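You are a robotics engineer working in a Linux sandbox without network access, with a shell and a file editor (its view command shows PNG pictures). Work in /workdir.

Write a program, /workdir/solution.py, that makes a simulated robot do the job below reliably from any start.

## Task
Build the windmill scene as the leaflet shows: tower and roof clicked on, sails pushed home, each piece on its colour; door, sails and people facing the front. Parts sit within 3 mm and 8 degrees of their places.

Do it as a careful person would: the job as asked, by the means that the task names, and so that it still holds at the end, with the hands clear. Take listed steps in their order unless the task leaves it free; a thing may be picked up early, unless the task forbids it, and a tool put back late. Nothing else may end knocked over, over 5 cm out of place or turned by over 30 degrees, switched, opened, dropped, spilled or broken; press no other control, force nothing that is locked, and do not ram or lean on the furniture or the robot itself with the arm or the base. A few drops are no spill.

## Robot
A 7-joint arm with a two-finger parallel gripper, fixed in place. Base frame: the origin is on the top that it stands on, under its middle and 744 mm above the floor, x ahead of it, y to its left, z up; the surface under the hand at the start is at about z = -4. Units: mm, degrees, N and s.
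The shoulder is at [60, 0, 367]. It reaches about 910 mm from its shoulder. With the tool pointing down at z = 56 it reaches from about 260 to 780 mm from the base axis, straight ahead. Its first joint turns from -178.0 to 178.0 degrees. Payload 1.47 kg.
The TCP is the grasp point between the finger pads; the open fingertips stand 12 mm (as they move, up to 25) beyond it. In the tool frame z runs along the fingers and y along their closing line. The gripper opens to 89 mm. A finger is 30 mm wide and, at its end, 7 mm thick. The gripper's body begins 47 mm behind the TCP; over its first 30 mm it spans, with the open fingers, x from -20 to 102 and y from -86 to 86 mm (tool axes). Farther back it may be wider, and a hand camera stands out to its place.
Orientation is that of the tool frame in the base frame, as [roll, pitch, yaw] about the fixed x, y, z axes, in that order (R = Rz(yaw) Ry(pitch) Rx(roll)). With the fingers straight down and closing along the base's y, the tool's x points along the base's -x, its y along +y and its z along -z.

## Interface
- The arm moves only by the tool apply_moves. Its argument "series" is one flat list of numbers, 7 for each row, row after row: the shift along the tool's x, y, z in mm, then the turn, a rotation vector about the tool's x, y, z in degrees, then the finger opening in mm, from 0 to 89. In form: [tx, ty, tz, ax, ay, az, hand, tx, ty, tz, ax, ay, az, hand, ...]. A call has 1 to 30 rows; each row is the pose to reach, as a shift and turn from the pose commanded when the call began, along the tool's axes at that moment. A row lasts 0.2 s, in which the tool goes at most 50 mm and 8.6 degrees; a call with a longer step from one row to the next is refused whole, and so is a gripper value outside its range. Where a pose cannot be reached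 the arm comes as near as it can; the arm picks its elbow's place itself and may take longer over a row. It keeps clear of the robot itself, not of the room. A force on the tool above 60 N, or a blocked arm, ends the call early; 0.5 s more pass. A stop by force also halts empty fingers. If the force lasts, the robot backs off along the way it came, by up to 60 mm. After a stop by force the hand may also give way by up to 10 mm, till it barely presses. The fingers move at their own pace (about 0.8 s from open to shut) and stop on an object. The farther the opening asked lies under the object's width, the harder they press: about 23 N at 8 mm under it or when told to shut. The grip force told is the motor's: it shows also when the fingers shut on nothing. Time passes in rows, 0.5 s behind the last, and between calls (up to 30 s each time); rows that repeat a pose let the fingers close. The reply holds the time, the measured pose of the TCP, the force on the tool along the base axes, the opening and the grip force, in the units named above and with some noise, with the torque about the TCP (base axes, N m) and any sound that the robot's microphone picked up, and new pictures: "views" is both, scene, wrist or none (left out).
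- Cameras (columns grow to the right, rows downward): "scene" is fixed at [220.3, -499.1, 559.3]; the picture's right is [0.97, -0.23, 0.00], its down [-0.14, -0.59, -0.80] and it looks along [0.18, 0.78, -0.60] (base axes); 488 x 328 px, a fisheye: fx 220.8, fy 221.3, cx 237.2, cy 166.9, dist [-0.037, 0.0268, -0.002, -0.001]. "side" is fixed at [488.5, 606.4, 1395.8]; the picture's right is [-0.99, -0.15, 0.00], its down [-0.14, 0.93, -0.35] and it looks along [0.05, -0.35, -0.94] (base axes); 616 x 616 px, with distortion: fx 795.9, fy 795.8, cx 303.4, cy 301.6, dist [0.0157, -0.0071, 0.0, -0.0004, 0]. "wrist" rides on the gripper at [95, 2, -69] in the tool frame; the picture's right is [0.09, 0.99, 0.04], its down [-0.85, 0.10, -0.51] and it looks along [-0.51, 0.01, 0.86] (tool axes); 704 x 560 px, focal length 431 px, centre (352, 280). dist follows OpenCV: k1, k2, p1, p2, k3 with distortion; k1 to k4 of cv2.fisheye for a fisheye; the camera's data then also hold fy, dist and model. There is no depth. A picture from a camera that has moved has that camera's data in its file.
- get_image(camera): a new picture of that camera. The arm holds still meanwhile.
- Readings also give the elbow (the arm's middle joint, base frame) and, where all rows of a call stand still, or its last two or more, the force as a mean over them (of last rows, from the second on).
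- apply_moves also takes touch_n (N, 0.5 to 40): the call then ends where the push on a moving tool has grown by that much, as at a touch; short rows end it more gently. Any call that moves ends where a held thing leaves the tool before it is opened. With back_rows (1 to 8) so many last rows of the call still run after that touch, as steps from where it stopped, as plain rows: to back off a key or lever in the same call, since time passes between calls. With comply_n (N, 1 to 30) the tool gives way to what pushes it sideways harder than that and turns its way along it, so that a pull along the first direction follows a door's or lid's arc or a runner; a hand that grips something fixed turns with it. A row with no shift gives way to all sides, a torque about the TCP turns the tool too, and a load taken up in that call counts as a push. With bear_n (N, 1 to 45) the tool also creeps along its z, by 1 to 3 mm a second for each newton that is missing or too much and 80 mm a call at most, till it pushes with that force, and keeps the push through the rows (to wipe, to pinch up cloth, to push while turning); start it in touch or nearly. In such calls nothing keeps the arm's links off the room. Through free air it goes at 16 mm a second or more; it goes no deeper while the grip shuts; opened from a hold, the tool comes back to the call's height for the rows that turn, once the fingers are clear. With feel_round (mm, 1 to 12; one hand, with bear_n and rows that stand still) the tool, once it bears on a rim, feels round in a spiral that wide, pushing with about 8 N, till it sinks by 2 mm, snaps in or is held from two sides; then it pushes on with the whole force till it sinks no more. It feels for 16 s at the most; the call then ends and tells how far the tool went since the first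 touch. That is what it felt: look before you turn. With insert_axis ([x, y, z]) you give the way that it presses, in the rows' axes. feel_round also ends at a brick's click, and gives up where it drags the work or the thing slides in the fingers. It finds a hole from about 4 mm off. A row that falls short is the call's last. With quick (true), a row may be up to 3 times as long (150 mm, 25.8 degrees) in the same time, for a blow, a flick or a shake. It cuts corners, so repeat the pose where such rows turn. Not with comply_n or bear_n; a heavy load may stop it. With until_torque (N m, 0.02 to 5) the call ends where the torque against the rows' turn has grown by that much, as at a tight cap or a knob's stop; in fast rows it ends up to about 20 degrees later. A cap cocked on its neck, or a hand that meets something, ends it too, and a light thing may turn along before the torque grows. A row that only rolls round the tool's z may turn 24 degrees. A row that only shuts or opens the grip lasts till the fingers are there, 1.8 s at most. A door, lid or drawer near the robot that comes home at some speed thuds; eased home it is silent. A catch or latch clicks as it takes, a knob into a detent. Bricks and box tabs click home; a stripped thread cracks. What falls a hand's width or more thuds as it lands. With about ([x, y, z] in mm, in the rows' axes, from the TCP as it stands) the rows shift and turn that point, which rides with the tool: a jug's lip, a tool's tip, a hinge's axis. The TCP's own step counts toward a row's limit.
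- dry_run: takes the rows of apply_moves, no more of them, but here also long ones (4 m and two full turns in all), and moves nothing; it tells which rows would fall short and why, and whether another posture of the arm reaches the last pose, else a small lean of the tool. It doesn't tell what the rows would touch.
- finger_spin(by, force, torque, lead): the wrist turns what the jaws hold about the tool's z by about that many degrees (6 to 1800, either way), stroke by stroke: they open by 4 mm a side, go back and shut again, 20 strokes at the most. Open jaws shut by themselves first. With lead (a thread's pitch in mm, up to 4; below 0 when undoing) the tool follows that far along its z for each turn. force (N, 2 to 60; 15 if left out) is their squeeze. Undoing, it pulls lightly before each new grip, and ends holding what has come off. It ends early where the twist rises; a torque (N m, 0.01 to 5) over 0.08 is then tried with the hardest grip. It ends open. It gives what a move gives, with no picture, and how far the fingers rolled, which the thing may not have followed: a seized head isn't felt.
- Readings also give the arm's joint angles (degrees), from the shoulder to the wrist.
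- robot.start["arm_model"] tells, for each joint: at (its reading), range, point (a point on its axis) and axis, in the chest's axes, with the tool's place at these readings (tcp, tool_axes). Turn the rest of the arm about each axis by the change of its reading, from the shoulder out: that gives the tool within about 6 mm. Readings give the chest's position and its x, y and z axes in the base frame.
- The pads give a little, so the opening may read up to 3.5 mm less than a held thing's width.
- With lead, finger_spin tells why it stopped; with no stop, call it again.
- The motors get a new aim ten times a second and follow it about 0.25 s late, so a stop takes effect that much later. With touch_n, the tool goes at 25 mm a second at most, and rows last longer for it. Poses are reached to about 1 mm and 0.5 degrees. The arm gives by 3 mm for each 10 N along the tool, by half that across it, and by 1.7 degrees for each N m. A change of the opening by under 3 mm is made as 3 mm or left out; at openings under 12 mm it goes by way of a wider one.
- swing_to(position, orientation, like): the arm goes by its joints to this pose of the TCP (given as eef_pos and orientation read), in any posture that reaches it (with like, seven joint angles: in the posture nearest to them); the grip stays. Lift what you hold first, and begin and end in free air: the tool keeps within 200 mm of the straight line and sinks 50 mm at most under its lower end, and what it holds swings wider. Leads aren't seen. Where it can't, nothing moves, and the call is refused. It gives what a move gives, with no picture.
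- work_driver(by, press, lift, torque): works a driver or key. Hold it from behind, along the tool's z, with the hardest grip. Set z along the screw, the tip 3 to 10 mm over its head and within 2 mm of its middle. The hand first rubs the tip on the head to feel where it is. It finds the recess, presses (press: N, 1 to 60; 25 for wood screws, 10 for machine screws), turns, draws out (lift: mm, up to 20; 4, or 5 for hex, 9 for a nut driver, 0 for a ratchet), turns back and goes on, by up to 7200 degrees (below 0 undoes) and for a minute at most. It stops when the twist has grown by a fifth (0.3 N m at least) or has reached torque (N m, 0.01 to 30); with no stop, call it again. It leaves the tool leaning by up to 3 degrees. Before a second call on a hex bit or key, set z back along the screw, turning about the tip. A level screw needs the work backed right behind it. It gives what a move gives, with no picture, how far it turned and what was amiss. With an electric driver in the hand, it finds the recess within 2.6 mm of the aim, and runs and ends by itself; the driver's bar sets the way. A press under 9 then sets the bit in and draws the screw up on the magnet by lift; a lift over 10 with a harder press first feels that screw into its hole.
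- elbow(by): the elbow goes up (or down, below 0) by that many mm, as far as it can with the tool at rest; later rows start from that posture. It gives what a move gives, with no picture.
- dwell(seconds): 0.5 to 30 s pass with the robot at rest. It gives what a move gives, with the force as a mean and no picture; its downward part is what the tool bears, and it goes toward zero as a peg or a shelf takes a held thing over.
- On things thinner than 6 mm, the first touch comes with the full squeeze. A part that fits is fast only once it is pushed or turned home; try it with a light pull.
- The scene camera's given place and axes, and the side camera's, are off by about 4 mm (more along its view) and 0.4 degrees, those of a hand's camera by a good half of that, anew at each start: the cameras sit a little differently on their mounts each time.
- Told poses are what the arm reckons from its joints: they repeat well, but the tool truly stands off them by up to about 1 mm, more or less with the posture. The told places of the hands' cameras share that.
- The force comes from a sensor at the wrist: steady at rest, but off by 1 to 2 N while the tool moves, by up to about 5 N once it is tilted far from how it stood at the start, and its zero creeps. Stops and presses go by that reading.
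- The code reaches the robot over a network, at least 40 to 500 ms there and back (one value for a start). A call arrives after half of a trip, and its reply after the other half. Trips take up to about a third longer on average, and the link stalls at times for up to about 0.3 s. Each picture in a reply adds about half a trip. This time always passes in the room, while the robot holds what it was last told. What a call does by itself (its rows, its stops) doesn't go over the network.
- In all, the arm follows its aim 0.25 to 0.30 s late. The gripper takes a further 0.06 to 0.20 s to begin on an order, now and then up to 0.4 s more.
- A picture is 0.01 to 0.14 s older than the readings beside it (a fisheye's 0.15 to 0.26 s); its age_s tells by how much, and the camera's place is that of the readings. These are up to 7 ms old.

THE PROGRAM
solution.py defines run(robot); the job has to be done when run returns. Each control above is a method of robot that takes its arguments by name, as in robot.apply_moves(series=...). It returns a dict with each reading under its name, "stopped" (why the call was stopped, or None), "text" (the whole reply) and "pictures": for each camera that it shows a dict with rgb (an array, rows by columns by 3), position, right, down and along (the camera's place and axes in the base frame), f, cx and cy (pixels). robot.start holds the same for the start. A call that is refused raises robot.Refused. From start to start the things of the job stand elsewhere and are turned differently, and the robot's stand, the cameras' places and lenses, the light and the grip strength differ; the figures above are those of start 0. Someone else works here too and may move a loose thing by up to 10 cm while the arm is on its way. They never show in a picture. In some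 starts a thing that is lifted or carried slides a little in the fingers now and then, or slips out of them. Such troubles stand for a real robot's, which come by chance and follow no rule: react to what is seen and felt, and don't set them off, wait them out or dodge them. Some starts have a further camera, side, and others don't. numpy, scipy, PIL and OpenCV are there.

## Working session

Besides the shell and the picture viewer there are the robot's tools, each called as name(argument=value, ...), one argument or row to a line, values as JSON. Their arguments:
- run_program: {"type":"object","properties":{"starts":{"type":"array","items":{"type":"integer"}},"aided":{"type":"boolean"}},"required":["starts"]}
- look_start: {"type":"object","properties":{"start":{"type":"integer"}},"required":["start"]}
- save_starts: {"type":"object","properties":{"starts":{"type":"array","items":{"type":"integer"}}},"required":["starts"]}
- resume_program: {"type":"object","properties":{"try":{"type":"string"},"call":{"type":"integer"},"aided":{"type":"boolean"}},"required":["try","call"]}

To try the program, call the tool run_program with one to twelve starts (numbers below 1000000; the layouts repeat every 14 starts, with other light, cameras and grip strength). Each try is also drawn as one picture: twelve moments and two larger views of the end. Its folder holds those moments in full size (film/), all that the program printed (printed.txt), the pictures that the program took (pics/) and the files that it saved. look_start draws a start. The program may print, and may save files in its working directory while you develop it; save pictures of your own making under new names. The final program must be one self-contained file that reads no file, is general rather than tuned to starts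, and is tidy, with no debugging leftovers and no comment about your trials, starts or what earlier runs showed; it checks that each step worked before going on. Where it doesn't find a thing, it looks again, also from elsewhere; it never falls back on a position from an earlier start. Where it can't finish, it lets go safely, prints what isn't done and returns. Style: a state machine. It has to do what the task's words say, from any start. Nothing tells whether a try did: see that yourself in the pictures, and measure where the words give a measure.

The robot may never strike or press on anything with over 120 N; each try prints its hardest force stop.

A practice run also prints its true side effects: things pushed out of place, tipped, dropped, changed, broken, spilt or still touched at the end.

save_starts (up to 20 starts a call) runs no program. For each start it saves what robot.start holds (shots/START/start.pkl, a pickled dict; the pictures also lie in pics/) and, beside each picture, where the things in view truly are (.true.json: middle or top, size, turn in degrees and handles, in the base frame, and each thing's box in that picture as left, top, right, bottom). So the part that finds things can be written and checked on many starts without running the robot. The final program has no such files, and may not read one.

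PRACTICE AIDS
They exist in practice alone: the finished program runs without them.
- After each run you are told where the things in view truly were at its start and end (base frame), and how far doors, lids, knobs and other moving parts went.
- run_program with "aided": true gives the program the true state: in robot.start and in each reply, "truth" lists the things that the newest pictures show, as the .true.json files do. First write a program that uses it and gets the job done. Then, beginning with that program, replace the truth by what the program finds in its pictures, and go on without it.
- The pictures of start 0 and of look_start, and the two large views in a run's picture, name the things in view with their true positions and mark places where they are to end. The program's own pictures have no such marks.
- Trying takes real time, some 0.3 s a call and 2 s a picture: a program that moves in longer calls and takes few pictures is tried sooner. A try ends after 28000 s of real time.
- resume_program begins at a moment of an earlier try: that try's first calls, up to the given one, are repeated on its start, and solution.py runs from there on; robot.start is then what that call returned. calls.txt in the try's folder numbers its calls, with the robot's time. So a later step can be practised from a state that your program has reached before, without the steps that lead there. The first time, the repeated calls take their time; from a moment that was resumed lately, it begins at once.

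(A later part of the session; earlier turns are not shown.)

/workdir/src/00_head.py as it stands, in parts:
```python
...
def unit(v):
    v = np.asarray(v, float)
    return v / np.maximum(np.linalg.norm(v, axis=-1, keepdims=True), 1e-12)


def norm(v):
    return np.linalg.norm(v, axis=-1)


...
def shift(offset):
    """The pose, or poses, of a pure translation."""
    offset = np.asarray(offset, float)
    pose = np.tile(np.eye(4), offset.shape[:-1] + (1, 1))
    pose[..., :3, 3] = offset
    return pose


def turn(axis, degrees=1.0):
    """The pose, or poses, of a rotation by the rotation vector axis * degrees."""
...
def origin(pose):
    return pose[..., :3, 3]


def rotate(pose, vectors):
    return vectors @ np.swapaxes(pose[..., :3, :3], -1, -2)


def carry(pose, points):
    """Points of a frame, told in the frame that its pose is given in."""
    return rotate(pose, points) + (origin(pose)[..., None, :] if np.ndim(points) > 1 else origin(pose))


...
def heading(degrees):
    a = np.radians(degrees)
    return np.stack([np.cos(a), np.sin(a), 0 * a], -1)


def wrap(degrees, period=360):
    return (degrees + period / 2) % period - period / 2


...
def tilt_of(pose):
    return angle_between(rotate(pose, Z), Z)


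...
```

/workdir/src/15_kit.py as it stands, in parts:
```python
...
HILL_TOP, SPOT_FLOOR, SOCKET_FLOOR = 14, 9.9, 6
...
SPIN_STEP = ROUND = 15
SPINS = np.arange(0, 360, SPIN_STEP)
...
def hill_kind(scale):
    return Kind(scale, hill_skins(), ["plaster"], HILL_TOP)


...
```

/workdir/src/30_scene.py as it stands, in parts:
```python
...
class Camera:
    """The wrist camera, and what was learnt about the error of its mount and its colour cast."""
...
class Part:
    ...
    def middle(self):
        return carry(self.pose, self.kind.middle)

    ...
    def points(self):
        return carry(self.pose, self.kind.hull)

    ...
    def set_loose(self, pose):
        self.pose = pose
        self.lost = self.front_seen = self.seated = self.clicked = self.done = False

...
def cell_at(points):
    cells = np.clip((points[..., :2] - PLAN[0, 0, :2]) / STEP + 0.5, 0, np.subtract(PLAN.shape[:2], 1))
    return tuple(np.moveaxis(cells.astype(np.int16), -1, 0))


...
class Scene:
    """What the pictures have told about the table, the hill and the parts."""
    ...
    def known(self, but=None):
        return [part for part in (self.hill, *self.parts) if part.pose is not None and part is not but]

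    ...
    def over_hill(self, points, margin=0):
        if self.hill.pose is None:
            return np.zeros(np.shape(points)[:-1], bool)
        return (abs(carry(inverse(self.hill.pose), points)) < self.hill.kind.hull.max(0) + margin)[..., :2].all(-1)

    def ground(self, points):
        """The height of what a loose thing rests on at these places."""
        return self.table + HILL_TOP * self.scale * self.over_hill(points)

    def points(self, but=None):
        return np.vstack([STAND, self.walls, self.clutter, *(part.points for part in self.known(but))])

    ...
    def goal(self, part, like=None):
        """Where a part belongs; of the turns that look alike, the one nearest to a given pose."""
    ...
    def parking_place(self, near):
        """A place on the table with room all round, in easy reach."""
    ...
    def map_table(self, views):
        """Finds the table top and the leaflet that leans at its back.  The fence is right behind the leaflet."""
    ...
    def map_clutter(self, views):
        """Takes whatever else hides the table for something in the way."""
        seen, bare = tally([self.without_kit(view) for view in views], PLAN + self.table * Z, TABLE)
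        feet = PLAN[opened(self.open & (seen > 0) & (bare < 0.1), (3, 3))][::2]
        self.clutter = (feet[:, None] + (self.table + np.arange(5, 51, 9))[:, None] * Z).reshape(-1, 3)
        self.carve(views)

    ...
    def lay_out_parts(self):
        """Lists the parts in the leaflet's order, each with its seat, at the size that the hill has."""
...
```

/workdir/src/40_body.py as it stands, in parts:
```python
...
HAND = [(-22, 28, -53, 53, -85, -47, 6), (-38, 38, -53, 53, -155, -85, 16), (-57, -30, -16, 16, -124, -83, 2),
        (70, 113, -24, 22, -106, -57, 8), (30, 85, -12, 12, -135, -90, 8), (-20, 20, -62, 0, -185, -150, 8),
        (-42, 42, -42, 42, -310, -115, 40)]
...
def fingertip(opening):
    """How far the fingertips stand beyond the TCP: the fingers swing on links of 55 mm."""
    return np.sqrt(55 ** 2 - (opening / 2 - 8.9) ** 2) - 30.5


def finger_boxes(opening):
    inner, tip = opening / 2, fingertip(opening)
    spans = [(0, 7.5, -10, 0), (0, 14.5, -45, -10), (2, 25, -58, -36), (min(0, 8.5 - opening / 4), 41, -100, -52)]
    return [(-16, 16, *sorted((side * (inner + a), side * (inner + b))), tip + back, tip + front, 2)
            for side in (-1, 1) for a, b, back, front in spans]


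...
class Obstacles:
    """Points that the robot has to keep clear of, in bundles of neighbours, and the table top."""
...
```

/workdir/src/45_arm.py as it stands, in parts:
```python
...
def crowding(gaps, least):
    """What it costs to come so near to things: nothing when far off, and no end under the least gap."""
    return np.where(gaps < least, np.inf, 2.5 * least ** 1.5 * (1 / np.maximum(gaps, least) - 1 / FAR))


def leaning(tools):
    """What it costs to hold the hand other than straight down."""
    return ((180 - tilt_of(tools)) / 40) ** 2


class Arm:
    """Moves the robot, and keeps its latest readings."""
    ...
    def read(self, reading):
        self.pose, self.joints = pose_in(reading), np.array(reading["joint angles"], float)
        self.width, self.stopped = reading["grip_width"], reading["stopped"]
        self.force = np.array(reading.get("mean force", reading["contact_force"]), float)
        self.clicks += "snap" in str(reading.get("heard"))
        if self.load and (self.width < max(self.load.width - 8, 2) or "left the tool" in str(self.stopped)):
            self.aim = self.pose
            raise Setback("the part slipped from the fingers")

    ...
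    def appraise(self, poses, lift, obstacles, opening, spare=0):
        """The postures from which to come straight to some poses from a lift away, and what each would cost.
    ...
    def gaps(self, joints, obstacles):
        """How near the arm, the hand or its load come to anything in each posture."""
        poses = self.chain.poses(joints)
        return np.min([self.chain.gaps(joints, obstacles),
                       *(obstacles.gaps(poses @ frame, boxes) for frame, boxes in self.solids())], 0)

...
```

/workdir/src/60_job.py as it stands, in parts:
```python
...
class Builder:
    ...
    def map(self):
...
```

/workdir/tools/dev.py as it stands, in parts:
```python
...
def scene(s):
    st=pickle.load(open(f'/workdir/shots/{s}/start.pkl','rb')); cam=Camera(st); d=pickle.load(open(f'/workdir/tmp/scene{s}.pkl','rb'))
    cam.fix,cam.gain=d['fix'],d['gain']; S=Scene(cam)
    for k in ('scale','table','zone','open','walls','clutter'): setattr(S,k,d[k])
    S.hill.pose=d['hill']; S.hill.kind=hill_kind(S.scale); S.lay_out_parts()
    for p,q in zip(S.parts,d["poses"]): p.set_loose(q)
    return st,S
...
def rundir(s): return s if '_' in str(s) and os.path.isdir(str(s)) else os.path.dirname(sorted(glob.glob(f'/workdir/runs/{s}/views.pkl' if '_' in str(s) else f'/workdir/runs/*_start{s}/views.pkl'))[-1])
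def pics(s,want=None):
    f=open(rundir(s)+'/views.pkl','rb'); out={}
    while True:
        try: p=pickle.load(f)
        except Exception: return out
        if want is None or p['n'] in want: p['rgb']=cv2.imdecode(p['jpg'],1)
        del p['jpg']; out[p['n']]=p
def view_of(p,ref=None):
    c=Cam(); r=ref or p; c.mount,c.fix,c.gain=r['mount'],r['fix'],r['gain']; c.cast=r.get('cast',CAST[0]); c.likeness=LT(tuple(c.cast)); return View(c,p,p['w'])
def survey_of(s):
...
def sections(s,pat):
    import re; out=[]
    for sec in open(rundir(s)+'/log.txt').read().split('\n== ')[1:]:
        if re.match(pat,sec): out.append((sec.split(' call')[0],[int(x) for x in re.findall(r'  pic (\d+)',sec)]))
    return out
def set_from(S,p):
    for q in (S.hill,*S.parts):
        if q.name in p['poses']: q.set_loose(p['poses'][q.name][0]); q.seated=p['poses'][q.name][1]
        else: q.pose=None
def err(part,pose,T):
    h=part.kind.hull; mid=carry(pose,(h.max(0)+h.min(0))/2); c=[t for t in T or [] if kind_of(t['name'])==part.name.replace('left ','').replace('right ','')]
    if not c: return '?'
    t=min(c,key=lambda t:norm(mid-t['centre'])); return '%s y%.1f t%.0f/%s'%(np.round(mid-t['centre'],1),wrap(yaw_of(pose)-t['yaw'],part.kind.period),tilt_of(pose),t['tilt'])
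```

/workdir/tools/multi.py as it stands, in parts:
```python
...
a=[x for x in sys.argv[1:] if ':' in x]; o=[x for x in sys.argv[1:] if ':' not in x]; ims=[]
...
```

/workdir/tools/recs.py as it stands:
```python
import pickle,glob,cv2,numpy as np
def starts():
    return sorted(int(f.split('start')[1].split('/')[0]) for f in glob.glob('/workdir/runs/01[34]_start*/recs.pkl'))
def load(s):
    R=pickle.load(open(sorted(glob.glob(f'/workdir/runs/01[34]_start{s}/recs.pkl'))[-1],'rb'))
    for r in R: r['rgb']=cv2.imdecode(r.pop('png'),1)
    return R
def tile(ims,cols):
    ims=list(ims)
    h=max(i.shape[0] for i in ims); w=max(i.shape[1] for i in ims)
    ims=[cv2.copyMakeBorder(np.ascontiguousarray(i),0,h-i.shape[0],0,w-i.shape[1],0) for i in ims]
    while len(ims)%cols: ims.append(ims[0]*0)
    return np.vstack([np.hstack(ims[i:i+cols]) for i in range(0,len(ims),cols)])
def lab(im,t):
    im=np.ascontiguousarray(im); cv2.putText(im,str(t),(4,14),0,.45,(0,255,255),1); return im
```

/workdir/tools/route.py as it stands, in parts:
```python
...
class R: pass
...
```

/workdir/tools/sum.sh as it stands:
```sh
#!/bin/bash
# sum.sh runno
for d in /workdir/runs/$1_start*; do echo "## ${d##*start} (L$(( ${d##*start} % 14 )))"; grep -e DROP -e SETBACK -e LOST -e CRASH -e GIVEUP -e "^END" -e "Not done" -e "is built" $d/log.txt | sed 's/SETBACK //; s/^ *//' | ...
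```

run_program(
  starts=[42,43,44,45,46,47],
  aided=true,
)

```text
start 42: the program ran to its end; ended at 1279 s after 797 calls; force stops 0; side effects: none; picture: runs/027_start42/film.png
truly, at the start (base frame, mm): plaster hill middle [598.0, 98.0, 9.0], turned -137.0 degrees; sail cross middle [844.0, 283.0, 44.0], turned 41.0 degrees; clay cypress middle [428.0, -306.0, 57.0], turned -134.0 degrees; clay cypress middle [387.0, -175.0, 57.0], turned -144.0 degrees; brown shepherd figure middle [601.0, -93.0, 35.0], turned 136.0 degrees; red drummer figure middle [171.0, -75.0, 35.0], turned -166.0 degrees; clay well middle [402.0, 190.0, 13.0], turned 133.0 degrees; clay sack middle [432.0, -157.0, 21.0], turned 162.0 degrees; white miller figure middle [444.0, -77.0, 35.0], turned -90.0 degrees; purple lavender seller figure middle [504.0, 199.0, 35.0], turned 127.0 degrees; blue water carrier figure middle [450.0, 278.0, 35.0], turned 103.0 degrees; mill tower middle [573.0, 319.0, 27.0], turned -135.0 degrees; mill roof middle [507.0, 424.0, 34.0], turned 27.0 degrees
truly, at the end (base frame, mm): plaster hill middle [598.0, 98.0, 9.0], turned -137.0 degrees; sail cross middle [653.0, 136.0, 158.0], turned -136.0 degrees; clay cypress middle [527.0, -44.0, 75.0], turned -30.0 degrees; clay cypress middle [744.0, 161.0, 75.0], turned 144.0 degrees; brown shepherd figure middle [620.0, 46.0, 54.0], turned -137.0 degrees; red drummer figure middle [572.0, 3.0, 54.0], turned -136.0 degrees; clay well middle [509.0, 17.0, 31.0], turned -88.0 degrees; clay sack middle [669.0, 240.0, 40.0], turned 122.0 degrees; white miller figure middle [546.0, 126.0, 54.0], turned -137.0 degrees; purple lavender seller figure middle [499.0, 81.0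, 54.0], turned -136.0 degrees; blue water carrier figure middle [451.0, 36.0, 54.0], turned -134.0 degrees; mill tower middle [673.0, 117.0, 77.0], turned -138.0 degrees; mill roof middle [673.0, 117.0, 170.0], turned -136.0 degrees

start 43: the program ran to its end; ended at 1174 s after 699 calls; force stops 0; side effects: none; picture: runs/027_start43/film.png
truly, at the start (base frame, mm): plaster hill middle [381.0, 226.0, 6.0], turned -23.0 degrees; sail cross middle [855.0, 177.0, 28.0], turned -26.0 degrees; clay cypress middle [208.0, -233.0, 47.0], turned -119.0 degrees; clay cypress middle [219.0, 62.0, 47.0], turned -137.0 degrees; brown shepherd figure middle [524.0, 44.0, 28.0], turned -129.0 degrees; red drummer figure middle [243.0, -127.0, 28.0], turned -108.0 degrees; clay well middle [393.0, -145.0, 9.0], turned -161.0 degrees; clay sack middle [197.0, -74.0, 16.0], turned -126.0 degrees; white miller figure middle [483.0, -289.0, 28.0], turned 166.0 degrees; purple lavender seller figure middle [302.0, -137.0, 28.0], turned 111.0 degrees; blue water carrier figure middle [296.0, 53.0, 28.0], turned -48.0 degrees; mill tower middle [566.0, 352.0, 21.0], turned -171.0 degrees; mill roof middle [544.0, 502.0, 27.0], turned -94.0 degrees; leaflet middle [655.0, -91.0, 131.0], turned -137.0 degrees
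truly, at the end (base frame, mm): plaster hill middle [382.0, 228.0, 6.0], turned -24.0 degrees; sail cross middle [333.0, 259.0, 134.0], turned 157.0 degrees; clay cypress middle [283.0, 321.0, 63.0], turned 60.0 degrees; clay cypress middle [518.0, 219.0, 63.0], turned -76.0 degrees; brown shepherd figure middle [416.0, 263.0, 44.0], turned -23.0 degrees; red drummer figure middle [467.0, 240.0, 44.0], turned -25.0 degrees; clay well middle [476.0, 184.0, 25.0], turned -142.0 degrees; clay sack middle [163.0, 124.0, 7.0], turned -65.0 degrees; white miller figure middle [378.0, 177.0, 44.0], turned -25.0 degrees; purple lavender seller figure middle [429.0, 154.0, 44.0], turned -25.0 degrees; blue water carrier figure middle [480.0, 132.0, 44.0], turned -24.0 degrees; mill tower middle [342.0, 281.0, 64.0], turned -24.0 degrees; mill roof middle [342.0, 281.0, 144.0], turned -24.0 degrees

start 44: the program ran to its end; ended at 1262 s after 816 calls; force stops 0; side effects: none; picture: runs/027_start44/film.png
truly, at the start (base frame, mm): plaster hill middle [549.0, -267.0, 5.0], turned 93.0 degrees; sail cross middle [732.0, -418.0, 35.0], turned -107.0 degrees; clay cypress middle [180.0, -331.0, 46.0], turned 178.0 degrees; clay cypress middle [105.0, -252.0, 46.0], turned -139.0 degrees; brown shepherd figure middle [122.0, -336.0, 27.0], turned 43.0 degrees; red drummer figure middle [-11.0, -493.0, 27.0], turned 27.0 degrees; clay well middle [128.0, -407.0, 8.0], turned -1.0 degrees; clay sack middle [394.0, -107.0, 15.0], turned 28.0 degrees; white miller figure middle [-4.0, -348.0, 27.0], turned 78.0 degrees; purple lavender seller figure middle [358.0, -320.0, 27.0], turned 98.0 degrees; blue water carrier figure middle [48.0, -292.0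, 27.0], turned 103.0 degrees; mill tower middle [733.0, -253.0, 20.0], turned 83.0 degrees; mill roof middle [724.0, -65.0, 26.0], turned -118.0 degrees; sail holder middle [711.0, -381.0, 15.0], turned 170.0 degrees; leaflet middle [328.0, -562.0, 132.0], turned -178.0 degrees; purple cotton reel middle [866.0, -269.0, 13.0], turned -121.0 degrees
truly, at the end (base frame, mm): plaster hill middle [548.0, -267.0, 5.0], turned 93.0 degrees; sail cross middle [542.0, -325.0, 134.0], turned -87.0 degrees; clay cypress middle [507.0, -398.0, 62.0], turned 28.0 degrees; clay cypress middle [495.0, -141.0, 62.0], turned -7.0 degrees; brown shepherd figure middle [502.0, -252.0, 43.0], turned 93.0 degrees; red drummer figure middle [500.0, -196.0, 43.0], turned 92.0 degrees; clay well middle [545.0, -162.0, 24.0], turned 29.0 degrees; clay sack middle [600.0, -395.0, 31.0], turned 23.0 degrees; white miller figure middle [596.0, -248.0, 43.0], turned 94.0 degrees; purple lavender seller figure middle [593.0, -193.0, 43.0], turned 92.0 degrees; blue water carrier figure middle [590.0, -135.0, 43.0], turned 93.0 degrees; mill tower middle [518.0, -327.0, 64.0], turned 90.0 degrees; mill roof middle [518.0, -327.0, 144.0], turned 93.0 degrees

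start 45: the program ran to its end; ended at 1054 s after 648 calls; force stops 0; side effects: none; picture: runs/027_start45/film.png
truly, at the start (base frame, mm): plaster hill middle [564.0, 73.0, 4.0], turned -143.0 degrees; sail cross middle [795.0, 279.0, 24.0], turned 104.0 degrees; clay cypress middle [377.0, -133.0, 51.0], turned -142.0 degrees; clay cypress middle [510.0, -290.0, 51.0], turned -100.0 degrees; brown shepherd figure middle [299.0, -256.0, 29.0], turned 165.0 degrees; red drummer figure middle [362.0, -259.0, 29.0], turned -161.0 degrees; clay well middle [425.0, -123.0, 7.0], turned -56.0 degrees; clay sack middle [509.0, -133.0, 16.0], turned -34.0 degrees; white miller figure middle [312.0, 46.0, 29.0], turned -95.0 degrees; purple lavender seller figure middle [258.0, -168.0, 29.0], turned -92.0 degrees; blue water carrier figure middle [212.0, -6.0, 29.0], turned 57.0 degrees; mill tower middle [500.0, 270.0, 21.0], turned 16.0 degrees; mill roof middle [677.0, 380.0, 28.0], turned 82.0 degrees; leaflet middle [724.0, -136.0, 129.0], turned -139.0 degrees
truly, at the end (base frame, mm): plaster hill middle [567.0, 74.0, 4.0], turned -143.0 degrees; sail cross middle [795.0, 279.0, 24.0], turned 104.0 degrees; clay cypress middle [715.0, 119.0, 69.0], turned -75.0 degrees; clay cypress middle [484.0, -56.0, 69.0], turned 16.0 degrees; brown shepherd figure middle [584.0, 21.0, 47.0], turned -142.0 degrees; red drummer figure middle [533.0, -17.0, 47.0], turned -141.0 degrees; clay well middle [471.0, 3.0, 25.0], turned 108.0 degrees; clay sack middle [651.0, 205.0, 34.0], turned 165.0 degrees; white miller figure middle [518.0, 106.0, 47.0], turned -143.0 degrees; purple lavender seller figure middle [468.0, 66.0, 47.0], turned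 -144.0 degrees; blue water carrier figure middle [419.0, 28.0, 47.0], turned -142.0 degrees; mill tower middle [641.0, 84.0, 70.0], turned -143.0 degrees; mill roof middle [678.0, -14.0, 17.0], turned -125.0 degrees

start 46: the program ran to its end; ended at 1433 s after 705 calls; force stops 0; side effects: none; picture: runs/027_start46/film.png
truly, at the start (base frame, mm): plaster hill middle [454.0, 29.0, 3.0], turned -130.0 degrees; sail cross middle [694.0, 244.0, 38.0], turned -152.0 degrees; clay cypress middle [215.0, -56.0, 51.0], turned -169.0 degrees; clay cypress middle [330.0, -245.0, 51.0], turned -113.0 degrees; brown shepherd figure middle [323.0, -189.0, 29.0], turned 114.0 degrees; red drummer figure middle [213.0, -208.0, 29.0], turned 40.0 degrees; clay well middle [230.0, -253.0, 7.0], turned -91.0 degrees; clay sack middle [190.0, -351.0, 15.0], turned -109.0 degrees; white miller figure middle [407.0, -208.0, 29.0], turned -160.0 degrees; purple lavender seller figure middle [289.0, -273.0, 29.0], turned 145.0 degrees; blue water carrier figure middle [327.0, 149.0, 29.0], turned 67.0 degrees; mill tower middle [382.0, 243.0, 21.0], turned -71.0 degrees; mill roof middle [593.0, 456.0, 28.0], turned -139.0 degrees; leaflet middle [635.0, -142.0, 120.0], turned -129.0 degrees
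truly, at the end (base frame, mm): plaster hill middle [454.0, 29.0, 3.0], turned -130.0 degrees; sail cross middle [505.0, 74.0, 152.0], turned 101.0 degrees; clay cypress middle [591.0, 109.0, 69.0], turned -132.0 degrees; clay cypress middle [335.0, -184.0, 5.0], turned 46.0 degrees; brown shepherd figure middle [482.0, -20.0, 48.0], turned -130.0 degrees; red drummer figure middle [441.0, -69.0, 48.0], turned -129.0 degrees; clay well middle [376.0, -63.0, 25.0], turned -127.0 degrees; clay sack middle [508.0, 177.0, 34.0], turned 34.0 degrees; white miller figure middle [399.0, 49.0, 48.0], turned -129.0 degrees; purple lavender seller figure middle [357.0, 1.0, 48.0], turned -130.0 degrees; blue water carrier figure middle [317.0, -49.0, 48.0], turned -130.0 degrees; mill tower middle [526.0, 56.0, 71.0], turned -132.0 degrees; mill roof middle [526.0, 56.0, 164.0], turned -129.0 degrees

start 47: the program ran to its end; ended at 1182 s after 759 calls; force stops 0; side effects: none; picture: runs/027_start47/film.png
truly, at the start (base frame, mm): plaster hill middle [502.0, 255.0, 6.0], turned 133.0 degrees; sail cross middle [805.0, 324.0, 36.0], turned -85.0 degrees; clay cypress middle [396.0, -94.0, 47.0], turned -152.0 degrees; clay cypress middle [271.0, 54.0, 47.0], turned -159.0 degrees; brown shepherd figure middle [460.0, 69.0, 29.0], turned 58.0 degrees; red drummer figure middle [227.0, -211.0, 29.0], turned -115.0 degrees; clay well middle [246.0, -28.0, 9.0], turned 166.0 degrees; clay sack middle [391.0, -160.0, 17.0], turned 1.0 degrees; white miller figure middle [331.0, -59.0, 29.0], turned -68.0 degrees; purple lavender seller figure middle [554.0, -1.0, 29.0], turned 130.0 degrees; blue water carrier figure middle [368.0, 133.0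, 29.0], turned 175.0 degrees; mill tower middle [603.0, 404.0, 21.0], turned -162.0 degrees; mill roof middle [699.0, 537.0, 27.0], turned -90.0 degrees; leaflet middle [676.0, -93.0, 130.0], turned -136.0 degrees
truly, at the end (base frame, mm): plaster hill middle [502.0, 255.0, 6.0], turned 133.0 degrees; sail cross middle [534.0, 207.0, 134.0], turned 24.0 degrees; clay cypress middle [626.0, 61.0, 8.0], turned -109.0 degrees; clay cypress middle [380.0, 317.0, 63.0], turned -147.0 degrees; brown shepherd figure middle [457.0, 237.0, 45.0], turned 132.0 degrees; red drummer figure middle [419.0, 277.0, 45.0], turned 132.0 degrees; clay well middle [432.0, 332.0, 25.0], turned -165.0 degrees; clay sack middle [623.0, 193.0, 32.0], turned 99.0 degrees; white miller figure middle [526.0, 300.0, 45.0], turned 133.0 degrees; purple lavender seller figure middle [487.0, 342.0, 45.0], turned 132.0 degrees; blue water carrier figure middle [449.0, 381.0, 45.0], turned 132.0 degrees; mill tower middle [517.0, 191.0, 65.0], turned 133.0 degrees; mill roof middle [517.0, 191.0, 145.0], turned 133.0 degrees
```

```bash
cd /workdir; sed -i 's/-e SETBACK/-e DROP -e SETBACK/' tools/sum.sh; W=1300 bash tools/sum.sh 027 | sed 's/the part slipped from the fingers/slip/g; s/LOST [a-z ]* recover|//g'
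```

```text
## 42 (L0)
DROP roof [673.7 117.4 265.2]|seat: slip|LOST well watch|LOST lavender seller watch|seat: there is no clear way for the arm|DROP sack [ 507.3 -191.6  286.9]|seat: slip|DROP water carrier [453.3  34.1 178.4]|seat: slip|The scene is built.|END calls [796, 180] t 1067 cpu 100|

## 43 (L1)
DROP left cypress [ 211.  -236.7   83. ]|DROP sack [276.7 133.7 171.7]|seat: slip|6 pick: there is no room to grip the sack|pick: the fingers did not close on the well|LOST well watch|inspect: the well is no longer where it was|LOST well inspect|Not done: sack.|END calls [699, 177] t 949 cpu 107|

## 44 (L2)
DROP right cypress [ 113.1 -282.7  199. ]|seat: slip|DROP miller [  -3.  -348.2  152.2]|seat: slip|The scene is built.|END calls [722, 157] t 982 cpu 70|

## 45 (L3)
DROP roof [638.   81.6 256.4]|seat: slip|6 pick: there is no room to grip the roof|DROP left cypress [ 381.2 -129.8   82.9]|DROP right cypress [ 506.  -294.1   82.3]|DROP shepherd [ 299.5 -257.5   92.1]|pick: slip|Not done: roof, sails.|END calls [648, 161] t 861 cpu 78|

## 46 (L4)
LOST roof watch|inspect: the roof is no longer where it was|DROP sails [474.2 191.8 328.1]|seat: slip|DROP right cypress [ 482.4 -214.5  307.7]|seat: slip|LOST miller watch|6 pick: there is no room to grip the right cypress|Not done: right cypress.|END calls [704, 182] t 1128 cpu 166|

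## 47 (L5)
DROP left cypress [558.4 124.7 200.8]|seat: slip|LOST left cypress inspect|4 pick: there is no room to grip the left cypress|DROP drummer [ 227.6 -212.2  154.4]|seat: slip|DROP shepherd [454.6 235.1 169.5]|seat: slip|Not done: left cypress.|END calls [759, 186] t 998 cpu 122|
```

```bash
cd /workdir/tools && cat multi.py; cat > stuck.py <<'E'
from dev import *
from route import R
def stuck_pics(s,msg='no room'):
    import re; log=open(rundir(s)+'/log.txt').read(); out=[]
    for m in re.finditer(msg,log): out.append(int(re.findall(r'  pic (\d+)',log[:m.start()])[-1]))
    return out
def stuck_scene(s,k=0):
    f='/workdir/tmp/stuck_%s_%d.pkl'%(s,k); L=int(s.split('start')[1])%14
    s0=pickle.load(open('/workdir/shots/%d/start.pkl'%L,'rb')); r=R(); r.start=s0; arm=Arm(r)
    if not os.path.exists(f):
        P,V,S=survey_of(s); S.map_table(V); n=stuck_pics(s)[k]
        ser=[x for _,x in sections(s,'SEARCH') if x and x[0]<n][-1]; P=pics(s,ser); V=[view_of(P[i]) for i in ser]
        set_from(S,P[n+1]); S.map_clutter(V)
        pickle.dump(dict(p={k:v for k,v in P[n+1].items() if k!='rgb'},part=P[n]['part'],**{k:getattr(S,k) for k in ('scale','table','zone','open','walls','clutter')}),open(f,'wb'))
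    d=pickle.load(open(f,'rb')); S=Scene(Camera(s0))
    for k in ('scale','table','zone','open','walls','clutter'): setattr(S,k,d[k])
    S.hill.kind=hill_kind(S.scale); S.lay_out_parts(); set_from(S,d['p'])
    for p in S.parts: p.done=p.seated
    return arm,S,[p for p in S.parts if p.name==d['part']][0]
def plan(S,part,half=200,k=1.2,extra=()):
    c=part.middle; n=int(2*half*k); im=np.full((n,n,3),255,np.uint8)
    def px(p): return np.clip(((half-(p-c)[...,:2])*k).astype(int),0,n-1)
    pts=S.points(part); pts=pts[(abs(pts-c)[:,:2]<half).all(1)]; pts=pts[np.argsort(pts[:,2])]
    for q,col in zip(px(pts),cv2.applyColorMap(np.uint8(np.clip(pts[:,2]*1.6,0,255))[:,None],cv2.COLORMAP_JET)[:,0]): cv2.circle(im,(int(q[1]),int(q[0])),1,col.tolist(),-1)
    for P,col in ((part.points,(0,0,0)),*extra):
        q=px(P); im[q[:,0],q[:,1]]=col
    return cv2.rectangle(im,(0,0),(n-1,n-1),(0,0,0))
if __name__=='__main__':
    A=[];B=[]
    for s in sys.argv[1:]:
        arm,S,p=stuck_scene(s); n=stuck_pics(s)[0]; P=pics(s,[n-1])
        print(s,p.name,p.middle,'tilt %.0f'%tilt_of(p.pose),err(p,p.pose,P[n]['truth']))
        A.append(plan(S,p,180,1)); B.append(cv2.resize(P[n-1]['rgb'][:,72:-72,::-1],(360,360),interpolation=cv2.INTER_AREA))
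    cv2.imwrite('/workdir/tmp/a.png',np.vstack([np.hstack(A),np.hstack(B)]))
E
python stuck.py 027_start43 027_start45 027_start46 027_start47
```

```text
# multi.py run:pic ... [opts]
import sys,subprocess,cv2
sys.path.insert(0,'/workdir/tools'); from recs import *
a=[x for x in sys.argv[1:] if ':' in x]; o=[x for x in sys.argv[1:] if ':' not in x]; ims=[]
for x in a:
    r,p=x.split(':')
    subprocess.run(['python','/workdir/tools/show.py',r,*p.split(','),*[y for y in o if 'cols' not in y],'cols=99']); im=cv2.imread('/workdir/tmp/a.png'); ims+=np.hsplit(im,len(p.split(',')))
cv2.imwrite('/workdir/tmp/a.png',tile(ims,min(len(ims),1560//ims[0].shape[1])))
027_start43 sack [164.55 123.75   8.88] tilt 91 [ 0.8 -0.5  1.9] y-1.4 t91/91
027_start45 roof [684.56 -15.93  10.37] tilt 131 [ 0.6 -0.1 -1.2] y112.8 t131/131
027_start46 right cypress [ 338.58 -188.58    5.64] tilt 90 [ 0.5 -1.6  0.6] y-0.4 t90/90
027_start47 left cypress [621.41  62.67   8.74] tilt 90 [-0.5  0.3  0.7] y-6.9 t90/90
```

View /workdir/tmp/a.png

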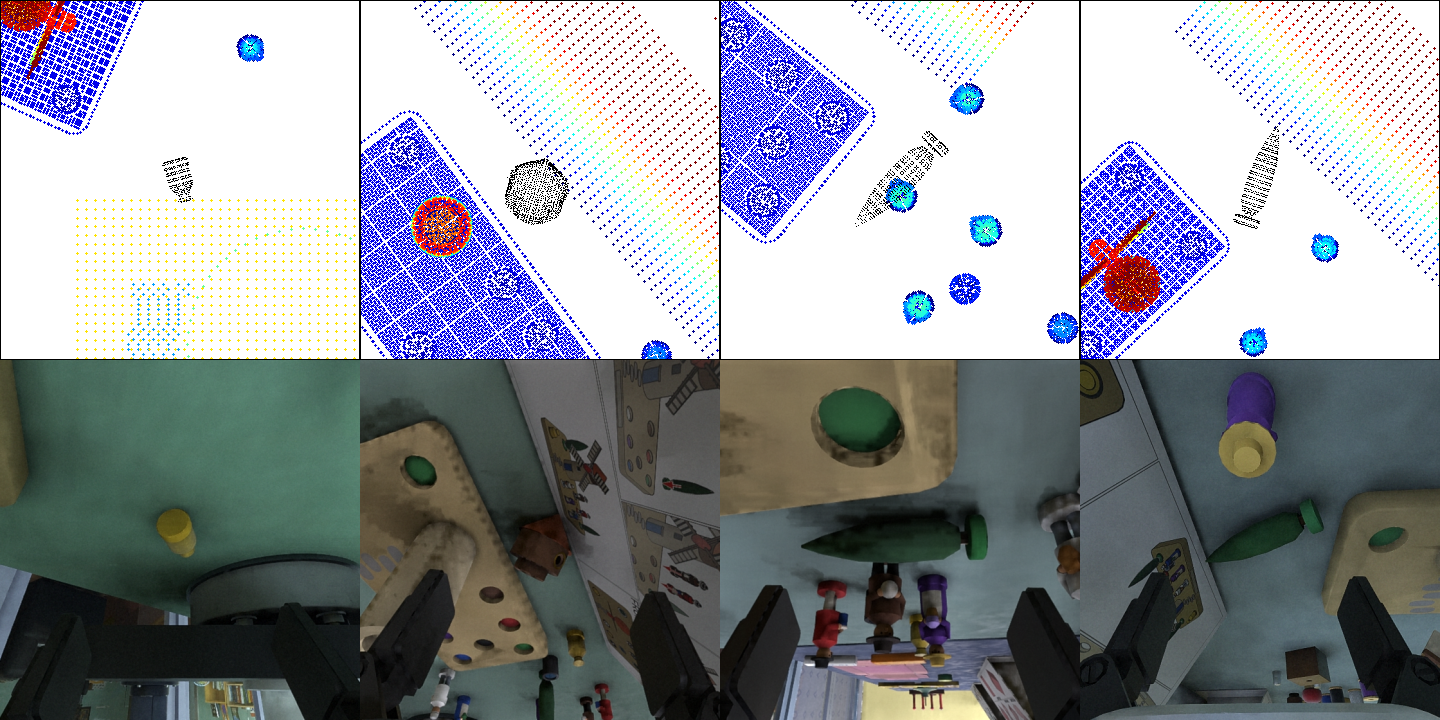

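```bash
cd /workdir && sed -n 18,84p src/15_kit.py; sed -n 99,104p src/00_head.py
```

```text
    rim = [[x, y, 90 * i + a] for i, (x, y) in enumerate([(long, wide), (-long, wide), (-long, -wide), (long, -wide)])
           for a in range(0, 91, 15)] + [[long, wide, 360]]
    rim = resampled(np.multiply(rim, [1, 1, 0.1]), 2.5)[0]
    flank = np.array([(0, 0), (0, 3), (0, 6), (0, 9), (0, 13.8), (-0.2, HILL_TOP)])
    grid = (rim * [1, 1, 0])[:, None] + heading(10 * rim[:, 2])[:, None] * (corner + flank[:, :1]) + Z * flank[:, 1:]
    skins = [skin(grid, ["plaster"], True)]
    top, edges = sheet("plaster", (-95, -44, HILL_TOP), 190 * X, 88 * Y, step=0.8)
    hollows = [(SOCKET, "hollow", 13.6, SOCKET_FLOOR)] + [(at, paint, 8.4, SPOT_FLOOR) for at, paint in SPOTS.values()]
    for at, paint, radius, floor in hollows:
        top = pick(top, norm(top.middle[:, :2] - at) > radius + 0.7)
        skins.append(lathe("plaster", (radius + 1, HILL_TOP), (radius, HILL_TOP), (radius, floor),
                           paint, (0, floor), at=(*at, 0)))
    return skins + [(top, pick(edges, slice(0)))]


def tower_skins():
    return [lathe("stone", (0, 0), (12.5, 0), (12.9, 0.8), (12.9, 7), (17, 7), (15.5, 73), (10.7, 73),
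                  "hollow", (10.5, 65), (0, 65)),
            lathe("door", (17.2, 7.6), (16.8, 29.1), arc=20.8),
            lathe("black", (16.3, 45.7), (16.1, 54.8), arc=12.7)]


def roof_skins():
    return [lathe("timber", (0, 0), (9.6, 0), (10, 0.8), (10, 6), (15.7, 6.2), (15.8, 20.8),
                  "tile", (17.6, 21.1), (17.6, 21.5), (0.8, 40.6), (0, 41)),
            lathe("brass", (5, 0), (3.8, 0), "timber", (0, 0), at=(0, -15.9, 13.6), axis=-Y, step=0.8)]


def sails_skins():
    skins = [lathe("axle", (0, 0), (2.7, 0), (2.7, 22), "knob", (4.7, 22.1), (4.6, 26), (5.7, 26.3), (5.6, 39.5),
                   (2.6, 42), (0, 42))]
    for angle in range(45, 360, 90):
        out, side = heading(angle), heading(angle + 90)
        skins += [plank("spar", 5 * out - 1.1 * side + 27 * Z, 2.2 * side, 2.8 * Z, 42.7 * out),
                  plank("cloth", 15 * out + 1.2 * side + 27.9 * Z, 11.7 * side, 0.9 * Z, 32.9 * out)]
    return skins


def cypress_skins():
    return [lathe("green spot", *BASE, (2.4, 5), (2.4, 8),
                  "green", (4, 8), (7.2, 13.8), (7.8, 27.8), (6.8, 43.4), (3.5, 57.1), (0.6, 65.3), (0, 65.6))]


def sack_skins():
    return [lathe("yellow", *BASE, "sacking", (7.5, 8), (7.5, 17.4), (3, 22.6), (4.7, 26.8), (0, 27))]


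def well_skins():
    return [lathe("slate", *BASE[:3], (7.8, 17.1), (7.3, 17.4), (5.8, 17.5), (5.7, 15.9), "water", (0, 15.5))]


def figure_skins(coat, legs, hat, brim, *load):
    """A clay figure: a man, or without legs a woman, with a load in the hands."""
    skins = [lathe(coat, *BASE, (0, 5))]
    if legs:
        skins += [lathe(legs, (2.6, 5), (2.4, 15.4), at=(side * 3.1, 0, 0)) for side in (-1, 1)]
        skins += [lathe(coat, (0, 15.4), (6.7, 15.6), (6.2, 22), (6.1, 30.3), (3.2, 33.7))]
    else:
        skins += [lathe(coat, (6.9, 5), (6.8, 16), (5.5, 22), (5.7, 30.3), (3.2, 33.7)),
                  lathe("linen", (7.2, 8.4), (7.1, 16), (6.3, 20.5), arc=43)]
    skins += [lathe("skin", (2.7, 33.4), (3.5, 35), (3.8, 38),
                    hat, (brim, 37.9), (brim, 38.7), (3.5, 38.8), (2.9, 42), (0, 42))]
    for side in (-1, 1):
        elbow, hand = (side * 5.9, -2.8, 24), (side * 3.4, -6.2, 23.3)
        skins += [rod(coat, (side * 5.3, 0, 29.5), elbow, 1.8), rod(coat, elbow, hand, 1.6),
                  lathe("skin", (0, -1.8), (1.6, -0.8), (1.6, 0.8), (0, 1.8), at=hand)]
    return skins + [lathe(*load, at=(0, -7.3, 0))]
def twisted(pose, twist, pivot):
    """The pose turned by twist[3:] and shifted by twist[:3], both in the frame of the pivot."""
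    return pivot @ shift(twist[..., :3]) @ turn(twist[..., 3:]) @ inverse(pivot) @ pose


def tilt_of(pose):
```

```bash
cd /workdir && cat > src/55_grip.py <<'E'

# ---------------------------------------------------------------- gripping

STANDOFF = 90           # the length of the straight way to a part or its place, and back
PLAY = 12               # how much wider than a part the fingers open
PITCHES = (-75, -60, -45, -30, -17, -8, 0, 8, 17, 30, 45, 60, 75)

Grip = namedtuple("Grip", "cost pose joints")       # the tool's pose in the part's frame
NO_GRIP = Grip(np.inf, None, None)


def pinches(height, pitch, aside, opening):
    """Tool poses all round a part, whose axis crosses the fingertips' edge at a height, so far aside its middle."""
    return shift(height * Z) @ turn(Z, SPINS) @ turn(Y, pitch) @ turn(X, 180) @ shift([-aside, 0, -fingertip(opening)])


def proper_grips(kind):
    """The ways to hold a part with its foot free: each is tool poses all round it, and the dislike of each."""
    askew = abs(wrap(SPINS, 180))
    for (rank, (height, leeway)), pitch in product(enumerate(kind.holds), PITCHES):
        amiss = np.where(askew > leeway, np.inf, 0.3 * askew / leeway * (len(kind.marks) > 0))
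        deepest = 15 * np.sin(np.radians(pitch))
        for aside in [deepest] + [edge for edge in (-9, 0, 9) if abs(edge - deepest) > 4.5]:
            dislike = 1.5 * rank + abs(aside - deepest) / 12 + ((pitch - 3) / 45) ** 2
            yield pinches(height, pitch, aside, kind.width), dislike + amiss


def makeshift_grips(kind):
    """The ways to fetch a fallen part anyhow.  The nearer to its top, the better it can be righted."""
    for (rank, share), pitch, side in product(enumerate((0.42, 0.2, 0.65)), range(45, 181, 15), (1, -1)):
        poses = pinches(share * kind.height, side * pitch, 0, kind.width) @ shift(4 * Z)
        yield poses, np.full(len(SPINS), 2 * rank + pitch / 15)


def choose_grip(arm, scene, part, grips, lift, random, goal=None, period=ROUND):
    """The best grip that suits both where a part is and its goal, which may be turned by any number of periods."""
    kind, obstacles = part.kind, scene.obstacles(part)
    itself, best = Obstacles(kind.hull, -np.inf), NO_GRIP
    for poses, dislike in sorted(grips(kind), key=lambda style: style[1].min()):
        if dislike.min() + 0.5 > best.cost:
            break
        cost = dislike + crowding(itself.gaps(poses, HAND), 2) + (rotate(part.pose @ poses, Y) @ unit(lift) / 0.15) ** 2
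        if part.tries > 2:
            cost += 2 * random.random(len(SPINS))
        cost[itself.gaps(poses, finger_boxes(kind.width + 6)) < 0.5] = np.inf
        if goal is not None and cost.min() < best.cost:
            putting = arm.appraise(goal @ poses, rotate(goal, STANDOFF * Z), obstacles, kind.width + PLAY)[1]
            putting += leaning(goal @ poses)
            cost += np.resize(putting.reshape(-1, period // SPIN_STEP).min(0), len(SPINS))
        if cost.min() < best.cost:
            joints, taking = arm.appraise(part.pose @ poses, lift, obstacles, kind.width + PLAY)
            cost += taking
            best = min(best, Grip(cost.min(), poses[cost.argmin()], joints[cost.argmin()]), key=lambda grip: grip.cost)
    return best
E
cd tools; cat > mc.py <<'E'
from dev import *
from route import R
from scipy.spatial import cKDTree
from multiprocessing import Pool
cv2.setNumThreads(1)
RUNS=['022_start%d'%s for s in (80,81,82,85,86,87,88,98)]+['023_start%d'%s for s in (89,90,91,92,93,97)]
def base(s):
    f='/workdir/tmp/mc_%s.pkl'%s
    if not os.path.exists(f):
        P,V,S=survey_of(s); S.map_table(V); S.map_clutter(V); P=pics(s,[]); st={}
        for n,p in P.items():
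            if p['load'] is not None and p['part'] not in st: st[p['part']]=P[n-1]['poses']
        pickle.dump(dict(st=st,**{k:getattr(S,k) for k in ('scale','table','zone','open','walls','clutter')}),open(f,'wb'))
    d=pickle.load(open(f,'rb')); s0=pickle.load(open('/workdir/shots/%d/start.pkl'%(int(s.split('start')[1])%14),'rb')); r=R(); r.start=s0; S=Scene(Camera(s0))
    for k in ('scale','table','zone','open','walls','clutter'): setattr(S,k,d[k])
    S.hill.kind=hill_kind(S.scale); S.lay_out_parts(); return Arm(r),S,d['st']
def samples(s,count=2):
    arm,S,st=base(s); rng=np.random.default_rng(int(s.split('start')[1]))
    for part in S.parts:
        for i in range(count):
            set_from(S,dict(poses=st[part.name])); a,b=part.middle,origin(S.goal(part))
            for p in S.parts: p.done=p.seated
            pts=S.points(part); tree=cKDTree(pts); top=cKDTree(pts[pts[:,2]>S.table+HILL_TOP*S.scale+3])
            while True:
                u=np.clip(rng.uniform(-1,2),0,1); at=(a+(b-a)*u)*[1,1,0]; way=heading(rng.uniform(0,360)); rests=part.kind.rests[rng.integers(1,len(part.kind.rests))]
                rest=turn(Z,rng.uniform(0,15))@rests[rng.integers(len(rests))]; pose=None
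                for dist in np.arange(15,20+rng.exponential(70),3):
                    q=at+dist*way; cand=shift(q+S.ground(q)*Z)@rest; h=carry(cand,part.kind.hull)
                    hit=(top if S.over_hill(q) else tree).query(h[::3])[0].min()<2.5 or not S.open[cell_at(h)].all()
                    if hit and pose is not None and S.over_hill(q)==S.over_hill(carry(pose,part.kind.middle)): break
                    if not hit: pose=cand
                if pose is not None: break
            part.set_loose(pose); yield arm,S,part
def one(s):
    out=[]; rng=np.random.default_rng(0)
    for i,(arm,S,p) in enumerate(samples(s)):
        def level():
            if choose_grip(arm,S,p,proper_grips,90*Z,rng,shift(S.parking_place(p.middle))).cost<np.inf: return 'proper'
            if choose_grip(arm,S,p,makeshift_grips,90*Z,rng).cost<np.inf: return 'makeshift'
        t=time.time(); r=level(); poses={q.name:(q.pose,q.seated) for q in S.known()}
        if not r:
            for q in S.parts:
                if q is not p and not q.seated: q.pose=None
            r='cleared' if level() else 'none'
        out.append((s,i,p.name,r,bool(S.over_hill(p.middle)),time.time()-t,poses))
    return out
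if __name__=='__main__':
    with Pool(2) as pool: R_=sum(pool.map(one,RUNS,1),[])
    pickle.dump(R_,open('/workdir/tmp/mc.pkl','wb')); print(Counter((r[3],r[4]) for r in R_), np.mean([r[5] for r in R_]))
E
time OMP_NUM_THREADS=1 python mc.py
```

```text
Still running in the background as job /tmp/bash_jobs.1000/189c9fc5fbc2 (pid 11430).
```

```bash
cd /workdir/tools; cat /tmp/bash_jobs.1000/189c9fc5fbc2/stdout; cat > mcshow.py <<'E'
from mc import *
from stuck import plan
def case(r):
    arm,S,st=base(r[0]); set_from(S,dict(poses=r[6]))
    for p in S.parts: p.done=p.seated
    return arm,S,[p for p in S.parts if p.name==r[2]][0]
if __name__=='__main__':
    R_=[r for r in pickle.load(open('/workdir/tmp/mc.pkl','rb')) if r[3]=='none']; ims=[]; print(Counter(r[2] for r in R_))
    for i,r in enumerate(R_[:54]):
        arm,S,p=case(r); im=plan(S,p,110,.78); cv2.putText(im,'%d %s t%.0f r%.0f'%(i,r[2][:6],tilt_of(p.pose),norm(p.middle)),(2,11),0,.38,(0,0,160)); ims.append(im)
    cv2.imwrite('/workdir/tmp/a.png',tile(ims,9))
E
python mcshow.py
```

```text
Counter({('proper', False): 145, ('proper', True): 61, ('makeshift', False): 60, ('makeshift', True): 30, ('none', True): 24, ('none', False): 12, ('cleared', False): 3, ('cleared', True): 1}) 3.642968874602091
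Counter({'sack': 9, 'shepherd': 7, 'miller': 7, 'well': 3, 'left cypress': 3, 'right cypress': 2, 'lavender seller': 2, 'sails': 1, 'water carrier': 1, 'drummer': 1})
```

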